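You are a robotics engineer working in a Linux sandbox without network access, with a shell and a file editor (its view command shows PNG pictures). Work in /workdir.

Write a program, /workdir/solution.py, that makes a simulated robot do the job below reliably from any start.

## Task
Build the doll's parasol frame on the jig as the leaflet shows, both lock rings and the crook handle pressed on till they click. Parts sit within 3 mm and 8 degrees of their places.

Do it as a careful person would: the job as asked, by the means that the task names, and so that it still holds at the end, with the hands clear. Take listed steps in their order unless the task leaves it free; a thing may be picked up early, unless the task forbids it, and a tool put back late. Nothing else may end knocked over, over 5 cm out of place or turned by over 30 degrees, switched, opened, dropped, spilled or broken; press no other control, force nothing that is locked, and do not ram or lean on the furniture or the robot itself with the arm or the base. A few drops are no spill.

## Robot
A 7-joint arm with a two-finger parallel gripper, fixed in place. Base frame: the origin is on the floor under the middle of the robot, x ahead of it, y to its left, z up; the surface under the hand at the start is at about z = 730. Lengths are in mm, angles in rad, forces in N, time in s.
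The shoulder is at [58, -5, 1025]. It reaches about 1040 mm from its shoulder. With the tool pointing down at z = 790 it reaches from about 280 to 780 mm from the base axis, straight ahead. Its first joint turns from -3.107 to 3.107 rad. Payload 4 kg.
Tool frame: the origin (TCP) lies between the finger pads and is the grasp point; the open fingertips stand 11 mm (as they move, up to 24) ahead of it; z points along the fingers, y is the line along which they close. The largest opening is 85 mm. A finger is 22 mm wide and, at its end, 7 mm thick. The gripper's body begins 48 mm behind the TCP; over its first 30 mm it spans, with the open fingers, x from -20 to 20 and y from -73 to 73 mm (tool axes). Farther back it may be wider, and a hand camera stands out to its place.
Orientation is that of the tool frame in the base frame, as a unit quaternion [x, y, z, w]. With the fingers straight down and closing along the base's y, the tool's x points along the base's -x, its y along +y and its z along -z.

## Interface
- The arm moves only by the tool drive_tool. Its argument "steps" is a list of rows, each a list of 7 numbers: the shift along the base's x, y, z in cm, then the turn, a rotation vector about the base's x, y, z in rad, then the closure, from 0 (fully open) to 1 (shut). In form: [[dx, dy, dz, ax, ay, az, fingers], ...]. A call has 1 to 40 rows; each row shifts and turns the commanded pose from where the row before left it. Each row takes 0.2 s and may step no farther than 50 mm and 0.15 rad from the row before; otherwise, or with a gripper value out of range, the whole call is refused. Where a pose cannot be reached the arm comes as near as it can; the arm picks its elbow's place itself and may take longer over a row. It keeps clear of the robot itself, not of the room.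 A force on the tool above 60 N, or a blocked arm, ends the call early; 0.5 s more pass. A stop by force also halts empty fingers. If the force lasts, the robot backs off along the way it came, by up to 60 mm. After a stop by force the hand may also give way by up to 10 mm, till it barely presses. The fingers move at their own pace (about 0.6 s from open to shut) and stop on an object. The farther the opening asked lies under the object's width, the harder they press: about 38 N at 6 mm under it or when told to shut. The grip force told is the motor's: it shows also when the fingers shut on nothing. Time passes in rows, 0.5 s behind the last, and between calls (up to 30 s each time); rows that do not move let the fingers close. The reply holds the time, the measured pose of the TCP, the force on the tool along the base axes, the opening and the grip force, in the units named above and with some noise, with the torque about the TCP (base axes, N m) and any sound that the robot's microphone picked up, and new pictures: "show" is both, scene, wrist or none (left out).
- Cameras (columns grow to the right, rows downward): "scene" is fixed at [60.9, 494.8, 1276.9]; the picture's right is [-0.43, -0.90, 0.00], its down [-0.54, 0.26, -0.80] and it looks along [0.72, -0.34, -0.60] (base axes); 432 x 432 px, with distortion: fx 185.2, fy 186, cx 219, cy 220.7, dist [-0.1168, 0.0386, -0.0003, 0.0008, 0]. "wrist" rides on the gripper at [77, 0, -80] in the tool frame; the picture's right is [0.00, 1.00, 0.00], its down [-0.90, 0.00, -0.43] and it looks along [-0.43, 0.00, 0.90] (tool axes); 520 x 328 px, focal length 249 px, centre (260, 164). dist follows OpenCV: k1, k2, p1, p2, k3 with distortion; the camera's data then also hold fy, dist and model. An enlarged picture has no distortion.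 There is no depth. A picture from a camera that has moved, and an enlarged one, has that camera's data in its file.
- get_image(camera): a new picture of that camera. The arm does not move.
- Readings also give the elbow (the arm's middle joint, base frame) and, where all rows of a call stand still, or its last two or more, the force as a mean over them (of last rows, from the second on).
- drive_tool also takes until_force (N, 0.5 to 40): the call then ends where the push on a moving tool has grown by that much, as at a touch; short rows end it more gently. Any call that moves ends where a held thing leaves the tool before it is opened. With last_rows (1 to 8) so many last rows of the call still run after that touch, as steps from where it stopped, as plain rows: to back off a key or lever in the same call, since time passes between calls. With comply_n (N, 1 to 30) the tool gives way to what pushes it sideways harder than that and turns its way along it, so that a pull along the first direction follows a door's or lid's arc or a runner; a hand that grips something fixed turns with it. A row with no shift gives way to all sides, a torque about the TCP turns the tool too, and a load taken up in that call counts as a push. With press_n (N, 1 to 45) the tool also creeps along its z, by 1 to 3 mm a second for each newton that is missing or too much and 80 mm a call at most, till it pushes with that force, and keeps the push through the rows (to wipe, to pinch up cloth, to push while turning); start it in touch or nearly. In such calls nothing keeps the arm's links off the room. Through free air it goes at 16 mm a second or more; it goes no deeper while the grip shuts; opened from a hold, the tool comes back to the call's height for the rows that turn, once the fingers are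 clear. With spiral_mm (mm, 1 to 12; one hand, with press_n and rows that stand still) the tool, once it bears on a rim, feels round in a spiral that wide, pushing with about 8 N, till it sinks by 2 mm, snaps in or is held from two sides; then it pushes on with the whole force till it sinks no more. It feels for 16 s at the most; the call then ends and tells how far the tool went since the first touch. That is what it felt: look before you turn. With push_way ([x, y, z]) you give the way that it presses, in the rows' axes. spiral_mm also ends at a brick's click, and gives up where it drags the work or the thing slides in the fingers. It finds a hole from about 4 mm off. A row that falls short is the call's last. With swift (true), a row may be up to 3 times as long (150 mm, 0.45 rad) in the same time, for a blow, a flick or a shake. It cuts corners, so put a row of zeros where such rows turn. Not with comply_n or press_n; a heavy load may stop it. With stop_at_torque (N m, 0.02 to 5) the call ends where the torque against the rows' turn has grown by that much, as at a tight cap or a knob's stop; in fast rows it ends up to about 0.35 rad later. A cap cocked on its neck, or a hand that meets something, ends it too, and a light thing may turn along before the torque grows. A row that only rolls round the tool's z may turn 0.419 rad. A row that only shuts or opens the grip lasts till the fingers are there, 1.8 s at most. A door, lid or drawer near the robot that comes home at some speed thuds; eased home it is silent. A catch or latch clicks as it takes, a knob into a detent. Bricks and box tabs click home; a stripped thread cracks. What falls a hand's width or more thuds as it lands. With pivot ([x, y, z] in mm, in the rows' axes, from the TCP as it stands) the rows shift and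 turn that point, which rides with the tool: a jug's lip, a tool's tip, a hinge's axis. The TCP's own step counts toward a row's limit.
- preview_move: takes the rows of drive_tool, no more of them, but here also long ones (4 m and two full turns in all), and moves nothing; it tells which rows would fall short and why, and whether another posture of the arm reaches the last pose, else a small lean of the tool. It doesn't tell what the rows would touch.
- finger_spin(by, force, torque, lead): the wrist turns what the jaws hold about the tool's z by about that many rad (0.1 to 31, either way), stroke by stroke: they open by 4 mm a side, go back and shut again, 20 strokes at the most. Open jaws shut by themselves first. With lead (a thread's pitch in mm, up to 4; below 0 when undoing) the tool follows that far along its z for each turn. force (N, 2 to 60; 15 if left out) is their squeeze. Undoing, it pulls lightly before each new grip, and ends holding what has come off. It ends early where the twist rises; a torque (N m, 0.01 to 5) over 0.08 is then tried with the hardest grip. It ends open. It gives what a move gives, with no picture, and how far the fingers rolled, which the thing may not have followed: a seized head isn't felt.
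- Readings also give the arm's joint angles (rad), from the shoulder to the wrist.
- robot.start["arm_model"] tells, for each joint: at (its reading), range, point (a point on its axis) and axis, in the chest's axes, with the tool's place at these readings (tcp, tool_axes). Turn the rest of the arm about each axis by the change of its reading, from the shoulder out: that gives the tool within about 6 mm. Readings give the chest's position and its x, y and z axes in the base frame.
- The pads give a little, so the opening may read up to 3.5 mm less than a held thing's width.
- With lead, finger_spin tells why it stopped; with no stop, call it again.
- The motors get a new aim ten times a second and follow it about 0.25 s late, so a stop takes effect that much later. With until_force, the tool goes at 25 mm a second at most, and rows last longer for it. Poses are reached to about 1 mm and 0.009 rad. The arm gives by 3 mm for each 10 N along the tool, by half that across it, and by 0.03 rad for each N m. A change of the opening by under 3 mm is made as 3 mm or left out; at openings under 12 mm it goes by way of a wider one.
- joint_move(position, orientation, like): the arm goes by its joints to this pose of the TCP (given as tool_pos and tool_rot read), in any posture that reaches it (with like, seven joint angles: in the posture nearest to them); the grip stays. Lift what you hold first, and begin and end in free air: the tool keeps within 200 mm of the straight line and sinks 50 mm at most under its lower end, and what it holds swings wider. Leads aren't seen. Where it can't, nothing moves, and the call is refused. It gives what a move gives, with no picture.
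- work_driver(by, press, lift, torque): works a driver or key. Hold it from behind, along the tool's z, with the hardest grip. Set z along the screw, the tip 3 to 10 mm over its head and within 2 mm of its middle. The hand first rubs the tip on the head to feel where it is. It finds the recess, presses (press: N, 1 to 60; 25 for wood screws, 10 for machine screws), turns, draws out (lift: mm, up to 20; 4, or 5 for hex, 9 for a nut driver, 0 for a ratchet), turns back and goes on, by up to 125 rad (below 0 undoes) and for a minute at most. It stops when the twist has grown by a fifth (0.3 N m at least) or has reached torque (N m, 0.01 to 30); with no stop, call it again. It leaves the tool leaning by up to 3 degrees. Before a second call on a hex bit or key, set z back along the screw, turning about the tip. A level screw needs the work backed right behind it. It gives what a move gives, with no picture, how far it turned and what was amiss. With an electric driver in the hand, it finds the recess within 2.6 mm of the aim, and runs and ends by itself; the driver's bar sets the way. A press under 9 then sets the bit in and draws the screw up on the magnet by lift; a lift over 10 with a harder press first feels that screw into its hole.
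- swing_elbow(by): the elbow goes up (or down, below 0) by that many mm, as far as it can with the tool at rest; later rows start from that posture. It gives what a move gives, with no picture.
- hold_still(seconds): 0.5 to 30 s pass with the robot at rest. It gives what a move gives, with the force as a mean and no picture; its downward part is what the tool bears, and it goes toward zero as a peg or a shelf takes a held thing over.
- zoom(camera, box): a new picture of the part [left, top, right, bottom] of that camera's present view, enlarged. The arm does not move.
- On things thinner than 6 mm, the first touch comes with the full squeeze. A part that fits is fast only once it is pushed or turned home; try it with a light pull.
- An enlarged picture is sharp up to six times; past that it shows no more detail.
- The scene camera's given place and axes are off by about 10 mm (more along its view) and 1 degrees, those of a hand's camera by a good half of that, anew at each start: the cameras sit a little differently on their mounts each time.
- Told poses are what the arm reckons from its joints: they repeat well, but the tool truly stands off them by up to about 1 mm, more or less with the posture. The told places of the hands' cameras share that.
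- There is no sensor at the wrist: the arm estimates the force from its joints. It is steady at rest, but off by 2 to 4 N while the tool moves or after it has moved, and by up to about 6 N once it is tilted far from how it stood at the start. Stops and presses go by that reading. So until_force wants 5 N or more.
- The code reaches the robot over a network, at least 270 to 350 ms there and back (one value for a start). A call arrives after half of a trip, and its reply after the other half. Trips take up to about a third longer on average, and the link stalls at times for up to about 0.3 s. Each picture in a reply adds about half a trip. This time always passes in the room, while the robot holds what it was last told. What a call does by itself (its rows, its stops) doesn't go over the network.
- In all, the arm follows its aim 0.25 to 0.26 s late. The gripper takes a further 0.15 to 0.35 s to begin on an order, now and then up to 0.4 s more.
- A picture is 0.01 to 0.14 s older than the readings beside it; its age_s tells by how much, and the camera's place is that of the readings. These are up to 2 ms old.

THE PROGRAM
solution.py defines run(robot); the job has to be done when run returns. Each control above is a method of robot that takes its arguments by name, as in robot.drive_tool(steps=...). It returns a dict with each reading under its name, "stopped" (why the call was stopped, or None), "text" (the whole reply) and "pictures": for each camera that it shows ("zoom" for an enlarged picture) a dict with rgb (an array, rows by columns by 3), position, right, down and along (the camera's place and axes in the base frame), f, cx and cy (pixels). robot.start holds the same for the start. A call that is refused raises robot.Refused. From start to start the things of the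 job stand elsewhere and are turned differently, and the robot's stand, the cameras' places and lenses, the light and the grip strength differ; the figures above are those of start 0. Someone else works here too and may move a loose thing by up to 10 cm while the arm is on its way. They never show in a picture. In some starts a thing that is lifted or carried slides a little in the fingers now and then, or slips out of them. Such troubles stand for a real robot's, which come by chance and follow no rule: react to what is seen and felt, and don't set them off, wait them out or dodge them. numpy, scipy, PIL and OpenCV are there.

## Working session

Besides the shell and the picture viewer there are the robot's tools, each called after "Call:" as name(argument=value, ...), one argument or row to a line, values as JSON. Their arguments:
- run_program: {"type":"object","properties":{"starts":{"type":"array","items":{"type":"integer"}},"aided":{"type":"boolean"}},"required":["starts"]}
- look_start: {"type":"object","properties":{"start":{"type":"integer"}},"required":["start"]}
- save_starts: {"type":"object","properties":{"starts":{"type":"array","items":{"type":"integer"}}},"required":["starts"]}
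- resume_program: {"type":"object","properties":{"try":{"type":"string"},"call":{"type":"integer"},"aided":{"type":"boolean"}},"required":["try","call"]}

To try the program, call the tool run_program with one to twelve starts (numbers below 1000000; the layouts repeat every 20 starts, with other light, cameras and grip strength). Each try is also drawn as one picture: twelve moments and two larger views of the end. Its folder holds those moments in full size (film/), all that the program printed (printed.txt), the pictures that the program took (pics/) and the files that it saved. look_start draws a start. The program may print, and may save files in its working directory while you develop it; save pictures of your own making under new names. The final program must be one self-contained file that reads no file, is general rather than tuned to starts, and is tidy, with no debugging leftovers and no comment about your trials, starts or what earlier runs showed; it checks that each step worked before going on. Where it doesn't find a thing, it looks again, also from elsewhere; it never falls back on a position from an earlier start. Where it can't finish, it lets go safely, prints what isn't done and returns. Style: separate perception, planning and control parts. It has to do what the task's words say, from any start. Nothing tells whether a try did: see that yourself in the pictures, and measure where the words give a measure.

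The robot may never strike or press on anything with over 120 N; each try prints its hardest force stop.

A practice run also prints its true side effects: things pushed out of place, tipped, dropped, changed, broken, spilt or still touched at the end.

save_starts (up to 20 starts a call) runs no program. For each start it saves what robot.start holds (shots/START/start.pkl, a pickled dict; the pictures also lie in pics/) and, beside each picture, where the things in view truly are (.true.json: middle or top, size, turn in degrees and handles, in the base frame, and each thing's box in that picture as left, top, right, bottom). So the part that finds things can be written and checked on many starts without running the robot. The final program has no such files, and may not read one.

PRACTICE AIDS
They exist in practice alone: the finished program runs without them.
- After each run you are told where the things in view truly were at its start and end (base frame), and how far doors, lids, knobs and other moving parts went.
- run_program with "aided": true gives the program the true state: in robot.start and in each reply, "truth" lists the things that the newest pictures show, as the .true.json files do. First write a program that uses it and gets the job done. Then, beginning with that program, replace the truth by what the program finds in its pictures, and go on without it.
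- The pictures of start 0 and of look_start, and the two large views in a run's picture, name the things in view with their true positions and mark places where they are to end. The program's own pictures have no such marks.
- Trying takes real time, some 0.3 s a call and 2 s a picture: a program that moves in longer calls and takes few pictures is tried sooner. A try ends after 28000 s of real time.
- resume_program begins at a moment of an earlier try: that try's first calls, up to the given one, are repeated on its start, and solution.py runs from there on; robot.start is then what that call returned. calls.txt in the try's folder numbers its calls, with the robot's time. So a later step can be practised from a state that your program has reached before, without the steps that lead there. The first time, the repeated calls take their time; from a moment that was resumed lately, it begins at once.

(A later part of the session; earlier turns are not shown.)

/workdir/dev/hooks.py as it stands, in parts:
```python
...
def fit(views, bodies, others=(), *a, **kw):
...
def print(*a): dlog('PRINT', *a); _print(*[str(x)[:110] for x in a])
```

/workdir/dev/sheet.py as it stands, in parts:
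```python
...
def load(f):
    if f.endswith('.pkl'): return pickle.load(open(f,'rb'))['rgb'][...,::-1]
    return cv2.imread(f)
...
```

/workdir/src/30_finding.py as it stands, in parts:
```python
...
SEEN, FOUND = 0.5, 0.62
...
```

View /workdir/dev/s.png

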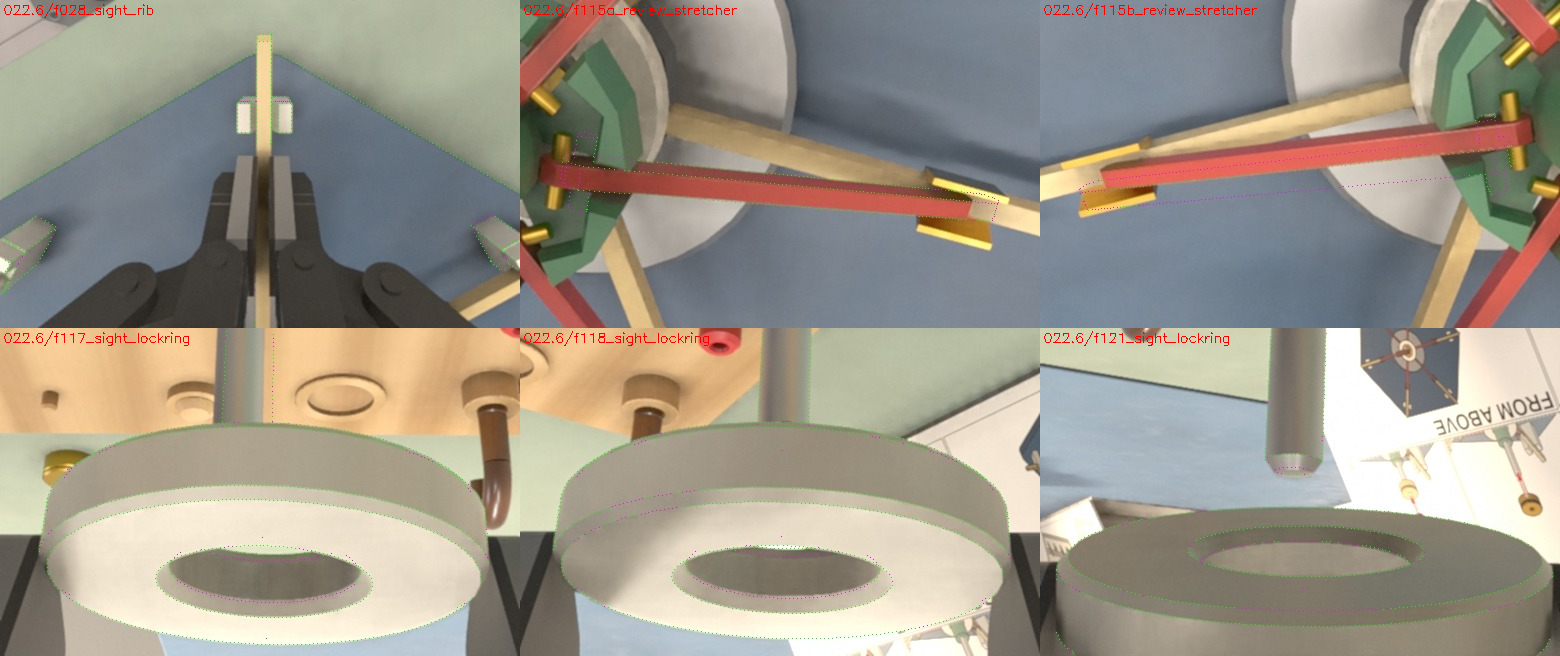

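```bash
cd /workdir && grep -B2 "lower ended \(2[0-9]\|[3-9]\)\." runs/022_start6/log.txt | grep -v "^--" | sed 's/  */ /g; s/\[ /[/g' | cut -c1-210 | sed -n '1,6p;$p' ; grep -B2 "lower ended 2[0-9]\." runs/022_start6/log.txt | sed 's/  */ /g; s/\[ /[/g' | cut -c1-210; cat > dev/offs.py <<'EOF'
import sys,re,glob,numpy as np
np.set_printoptions(precision=1,suppress=True)
for f in sorted(sum([glob.glob('/workdir/runs/%s*/log.txt'%a) for a in sys.argv[1:]],[])):
    out=[]; 
    for l in open(f):
        m=re.match(r'fit\d+ sight (\w+) ([\d.]+) .* jig ([\d.]+) d \[(.*)\]',l)
        if m: last=(m[1],float(m[3]),np.array(m[4].split(),float)[:3])
        m=re.match(r'<< lower ended (\S+)',l)
        if m and last[0] not in ('rib','stretcher'): out.append('%s %.1f(%.1f,%.1f)%s'%(last[0][:3],last[1],last[2][0],last[2][1],m[1]))
    print(f.split('/')[3][4:],' '.join(out))
EOF
python3 dev/offs.py 022; python3 - <<'EOF'
import pickle
d=pickle.load(open('/workdir/runs/022_start6/v008.pkl','rb'))
print([t for t in d['truth'] if 'jig' in str(t)], d['truth'][0])
EOF
```

```text
 #131 338.1s drive_tool2 up0 pos [509.7 173.6 818.8] F [1. -0.2 -1.4] w 4.8 
 #132 341.4s drive_tool14 up-5 {'until_force': 8.0} pos [509.4 173.5 800.3] F [1. -0.1 1. ] w 4.8 stopped in row 12: the force on the tool changed by as much as was asked 
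<< lower ended 3.8 []
 #136 346.8s drive_tool2 up0 pos [508. 172.7 817.2] F [0.3 -0.6 -0.9] w 4.8 
 #137 349.7s drive_tool13 up-5 {'until_force': 8.0} pos [508.1 173.4 802.3] F [0.8 -1. 1.5] w 4.8 stopped in row 10: the force on the tool changed by as much as was asked 
<< lower ended 6.0 []
<< lower ended 8.5 []
 #461 1122.6s drive_tool2 up0 pos [600.9 124.5 962.1] F [1.5 -0.9 -1.1] w 49.9 
 #462 1127.9s drive_tool29 up-5 {'until_force': 8.0} pos [600.8 125.3 877.8] F [1.2 -0.9 -0.9] w 49.9 stopped in row 22: the force on the tool changed by as much as was asked 
<< lower ended 28.4 []
--
 #466 1136.7s drive_tool2 up0 pos [598.3 122.7 962.2] F [3. 0.6 -2.1] w 49.9 
 #467 1142.0s drive_tool29 up-5 {'until_force': 8.0} pos [599. 122.1 877.8] F [1.9 -0.7 -0.8] w 49.9 stopped in row 22: the force on the tool changed by as much as was asked 
<< lower ended 28.5 []
--
 #473 1153.0s drive_tool2 up0 pos [597.2 128.1 960.8] F [2.8 1. -0.1] w 49.9 
 #474 1158.6s drive_tool29 up-5 {'until_force': 8.0} pos [596.3 127.5 872.2] F [1. 0.4 -0.1] w 49.9 stopped in row 24: the force on the tool changed by as much as was asked 
<< lower ended 24.8 []
start0 not 0.8(0.2,-0.2)-0.2 loc 0.8(0.5,-0.0)1.2 sle 0.7(0.1,0.0)0.2 run 0.8(0.2,-0.1)-0.0 loc 0.8(-0.3,0.1)0.9 tip 0.4(-2.3,0.3)1.1 col 0.7(-2.1,0.5)0.8 cro 0.8(-2.5,0.5)0.7
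start1 not 0.7(0.1,0.0)-0.1 loc 0.6(0.7,0.1)1.5 sle 0.6(0.1,0.1)0.2 run 0.7(-0.0,-0.1)-0.2 loc 0.8(0.7,0.1)1.0 tip 0.8(0.2,0.0)-0.1 col 0.7(0.1,-0.1)0.4 cro 0.8(0.0,0.2)-0.1
start10 not 0.7(-0.1,0.2)0.1 loc 0.8(0.1,0.1)1.5 sle 0.6(0.0,0.1)-0.0 run 0.8(0.0,-0.2)-0.0 loc 0.8(-0.2,0.1)1.1 tip 0.0(0.0,0.0)1.9 tip 0.7(-0.0,0.4)0.3 col 0.6(-0.1,0.2)0.4 cro 0.8(0.1,-0.3)0.1
start15 not 0.7(0.5,0.4)-0.1 loc 0.8(0.8,0.1)1.4 sle 0.8(0.4,0.2)0.5 sle 0.5(0.6,0.5)0.3 run 0.6(-0.2,0.5)0.6
start17 not 0.7(-0.0,-0.1)-0.1 loc 0.8(-0.6,-0.3)1.3 sle 0.7(-0.0,-0.1)0.0 run 0.6(0.0,-0.2)-0.2 loc 0.8(0.2,0.1)1.3 tip 0.5(-0.2,-0.3)0.2 col 0.7(-0.6,0.2)0.3 cro 0.7(-0.5,-0.3)-0.1
start2 not 0.7(-0.1,-0.1)0.2 loc 0.8(-0.5,-0.1)0.8 sle 0.7(0.2,0.1)0.2 run 0.5(-1.2,-0.2)-1.0 loc 0.7(-0.3,0.2)1.1 tip 0.6(-0.2,-0.1)-0.4 col 0.7(-0.9,0.1)0.6 cro 0.6(0.1,-0.5)0.3
start6 not 0.6(-0.4,0.0)0.1 loc 0.8(0.9,0.2)2.1 sle 0.6(0.6,0.1)0.2 run 0.7(0.3,0.1)-0.1 loc 0.3(-0.2,-1.6)28.4 loc 0.8(1.2,-1.0)28.5 loc 0.7(0.9,-1.5)24.8 loc 0.7(-0.2,-0.6)-1.7
start7 not 0.6(0.0,0.4)0.2 loc 0.7(0.6,-0.1)1.6 sle 0.6(0.8,0.7)0.5 run 0.6(-0.2,0.1)0.2 loc 0.7(0.4,0.3)1.6 tip 0.7(-0.3,0.2)0.1 col 0.4(-0.9,-0.3)-0.1 cro 0.6(0.5,-0.2)0.2
[] {'name': 'short black notch', 'centre': [767.0, -220.0, 748.0], 'size': [50.0, 51.0, 24.0], 'yaw': 69.0, 'tilt': 15, 'foot_top_z': [728.0, 768.0]}
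```

```bash
cd /workdir && cat > dev/worth.py <<'EOF'
import sys,re,glob,numpy as np,collections
R=collections.defaultdict(list)
for f in sorted(sum([glob.glob('/workdir/runs/%s*/log.txt'%a) for a in sys.argv[1:]],[])):
    for l in open(f):
        m=re.match(r'fit(\d+) (\w+) (\w+) worth ([\d.]+)',l)
        if m: R[m[2],m[3]].append((float(m[4]),f.split('/')[3].replace('_start','.')+':'+m[1]))
        m=re.match(r'fit(\d+) (polish|locate) (.*) (FOUND|none) .*\| ([\d.]+)/',l)
        if m: R[m[2],m[3]].append((float(m[5]),f.split('/')[3].replace('_start','.')+':'+m[1]))
for k in sorted(R):
    v=sorted(R[k]); print('%-11s %-12s n%3d med %.2f'%(*k,len(v),v[len(v)//2][0]),' '.join('%.2f(%s)'%a if a[0]<0.75 else '%.2f'%a[0] for a in v[:4]))
EOF
python3 dev/worth.py 021 022
```

```text
check_place collar       n  7 med 1.05 0.90 1.03 1.04 1.05
check_place crookhandle  n  6 med 0.81 0.74(022.7:106) 0.78 0.79 0.81
check_place lockring     n 16 med 1.05 0.88 0.90 0.92 0.92
check_place notch        n  9 med 1.10 1.00 1.05 1.05 1.06
check_place rib          n 54 med 1.20 1.05 1.07 1.11 1.11
check_place runner       n  9 med 1.08 1.02 1.04 1.05 1.07
check_place sleeve       n  9 med 1.04 0.98 1.01 1.02 1.04
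check_place stretcher    n 54 med 1.08 0.89 0.94 0.94 0.94
check_place tipcup       n  7 med 1.10 0.96 1.01 1.09 1.10
locate      crook handle n 28 med 0.89 0.82 0.84 0.86 0.87
locate      lock ring    n  9 med 1.00 0.91 0.98 0.98 0.99
locate      notch        n 10 med 1.08 0.95 0.98 1.01 1.05
locate      rib          n  5 med 1.06 0.88 0.95 1.06 1.08
locate      runner       n  9 med 1.06 1.01 1.02 1.02 1.05
locate      stretcher    n 42 med 0.44 0.15(022.6:199) 0.16(022.6:198) 0.18(022.6:174) 0.19(022.6:182)
locate      tip cup      n 10 med 1.05 0.97 0.97 0.99 1.02
polish      lock ring    n  9 med 1.00 0.92 0.96 0.96 0.98
polish      notch        n  9 med 1.01 0.91 0.96 0.98 0.98
polish      rib          n  1 med 1.06 1.06
polish      runner       n  8 med 1.04 0.99 1.02 1.02 1.04
polish      stretcher    n 18 med 1.04 0.38(022.6:153) 0.38(022.6:177) 0.47(022.6:155) 0.61(022.6:197)
polish      tip cup      n  9 med 0.96 0.90 0.92 0.94 0.95
review      collar       n 28 med 0.87 0.72(022.7:88) 0.77 0.79 0.82
review      crookhandle  n 16 med 0.99 0.91 0.91 0.95 0.96
review      lockring     n 36 med 1.06 0.88 0.92 0.95 0.95
review      rib          n 79 med 1.07 0.87 0.89 0.91 0.93
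review      runner       n  1 med 0.97 0.97
review      sleeve       n  9 med 0.96 0.89 0.92 0.95 0.95
review      stretcher    n203 med 1.04 0.38(022.6:141) 0.40(022.6:131) 0.53(022.6:129) 0.58(022.6:115)
review      tipcup       n  8 med 0.95 0.89 0.93 0.93 0.94
take        collar       n  7 med 1.10 0.98 1.09 1.10 1.10
take        crookhandle  n 32 med 0.76 0.70(021.3:174) 0.72(021.3:135) 0.72(021.3:141) 0.73(021.3:177)
take        lockring     n 18 med 1.09 0.98 1.01 1.01 1.04
take        notch        n 10 med 1.07 0.92 0.93 1.03 1.03
take        rib          n 62 med 1.19 1.03 1.06 1.07 1.08
take        runner       n  9 med 1.12 0.99 1.03 1.04 1.12
take        sleeve       n 10 med 1.09 1.04 1.04 1.07 1.07
take        stretcher    n 75 med 1.14 0.03(022.7:64) 0.60(022.6:207) 0.95 0.95
take        tipcup       n  8 med 1.06 0.87 0.88 1.04 1.05
```

```bash
cd /workdir && wc -l src/*.py && ls dev runs
```

```text
   280 src/00_geometry.py
   388 src/10_models.py
   247 src/20_fitting.py
   281 src/30_finding.py
   268 src/40_motion.py
   200 src/45_handling.py
   112 src/50_arm.py
   205 src/55_scout.py
   353 src/60_job.py
  2334 total
dev:
base.py
c1.py
c2.py
c3.py
devlib.py
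dims.py
e1.py
ed.py
explore.py
f1.py
f2.py
f3.py
f4.py
f5.py
hand.py
hooks.py
lg.sh
look.py
m1.py
m10.py
m11.py
m12.py
m13.py
m14.py
m15.py
m16.py
m2.py
m3.py
m4.py
m5.py
m6.py
m7.py
m8.py
m9.py
mount10.pkl
offs.py
overview.py
overview.txt
p1.py
p2.py
p2a.txt
p2b.txt
p3.py
r1.py
resume.py
rods10.pkl
run10.py
s.png
s1.png
s2.png
scenes.png
sheet.py
slides.py
src_019
survey0.py
t.txt
t1.py
t2.py
t3.py
undef.py
vs.py
worth.py
wrists.png

runs:
002_start1
003_start0
004_start0
005_start10
006_start10
007_start10
008_start10
009_start19
010_start10
011_start10
012_start0
012_start1
012_start2
012_start3
012_start4
012_start5
012_start6
012_start7
012_start8
012_start9
013_start10
013_start11
013_start12
013_start13
013_start14
013_start15
013_start16
013_start17
013_start18
013_start19
014_start10
014_start4
015_start10
015_start4
016_start4
017_start4
018_start10
019_start0
019_start10
019_start3
019_start7
020_start0
021_start3
022_start0
022_start1
022_start10
022_start15
022_start17
022_start2
022_start6
022_start7
```

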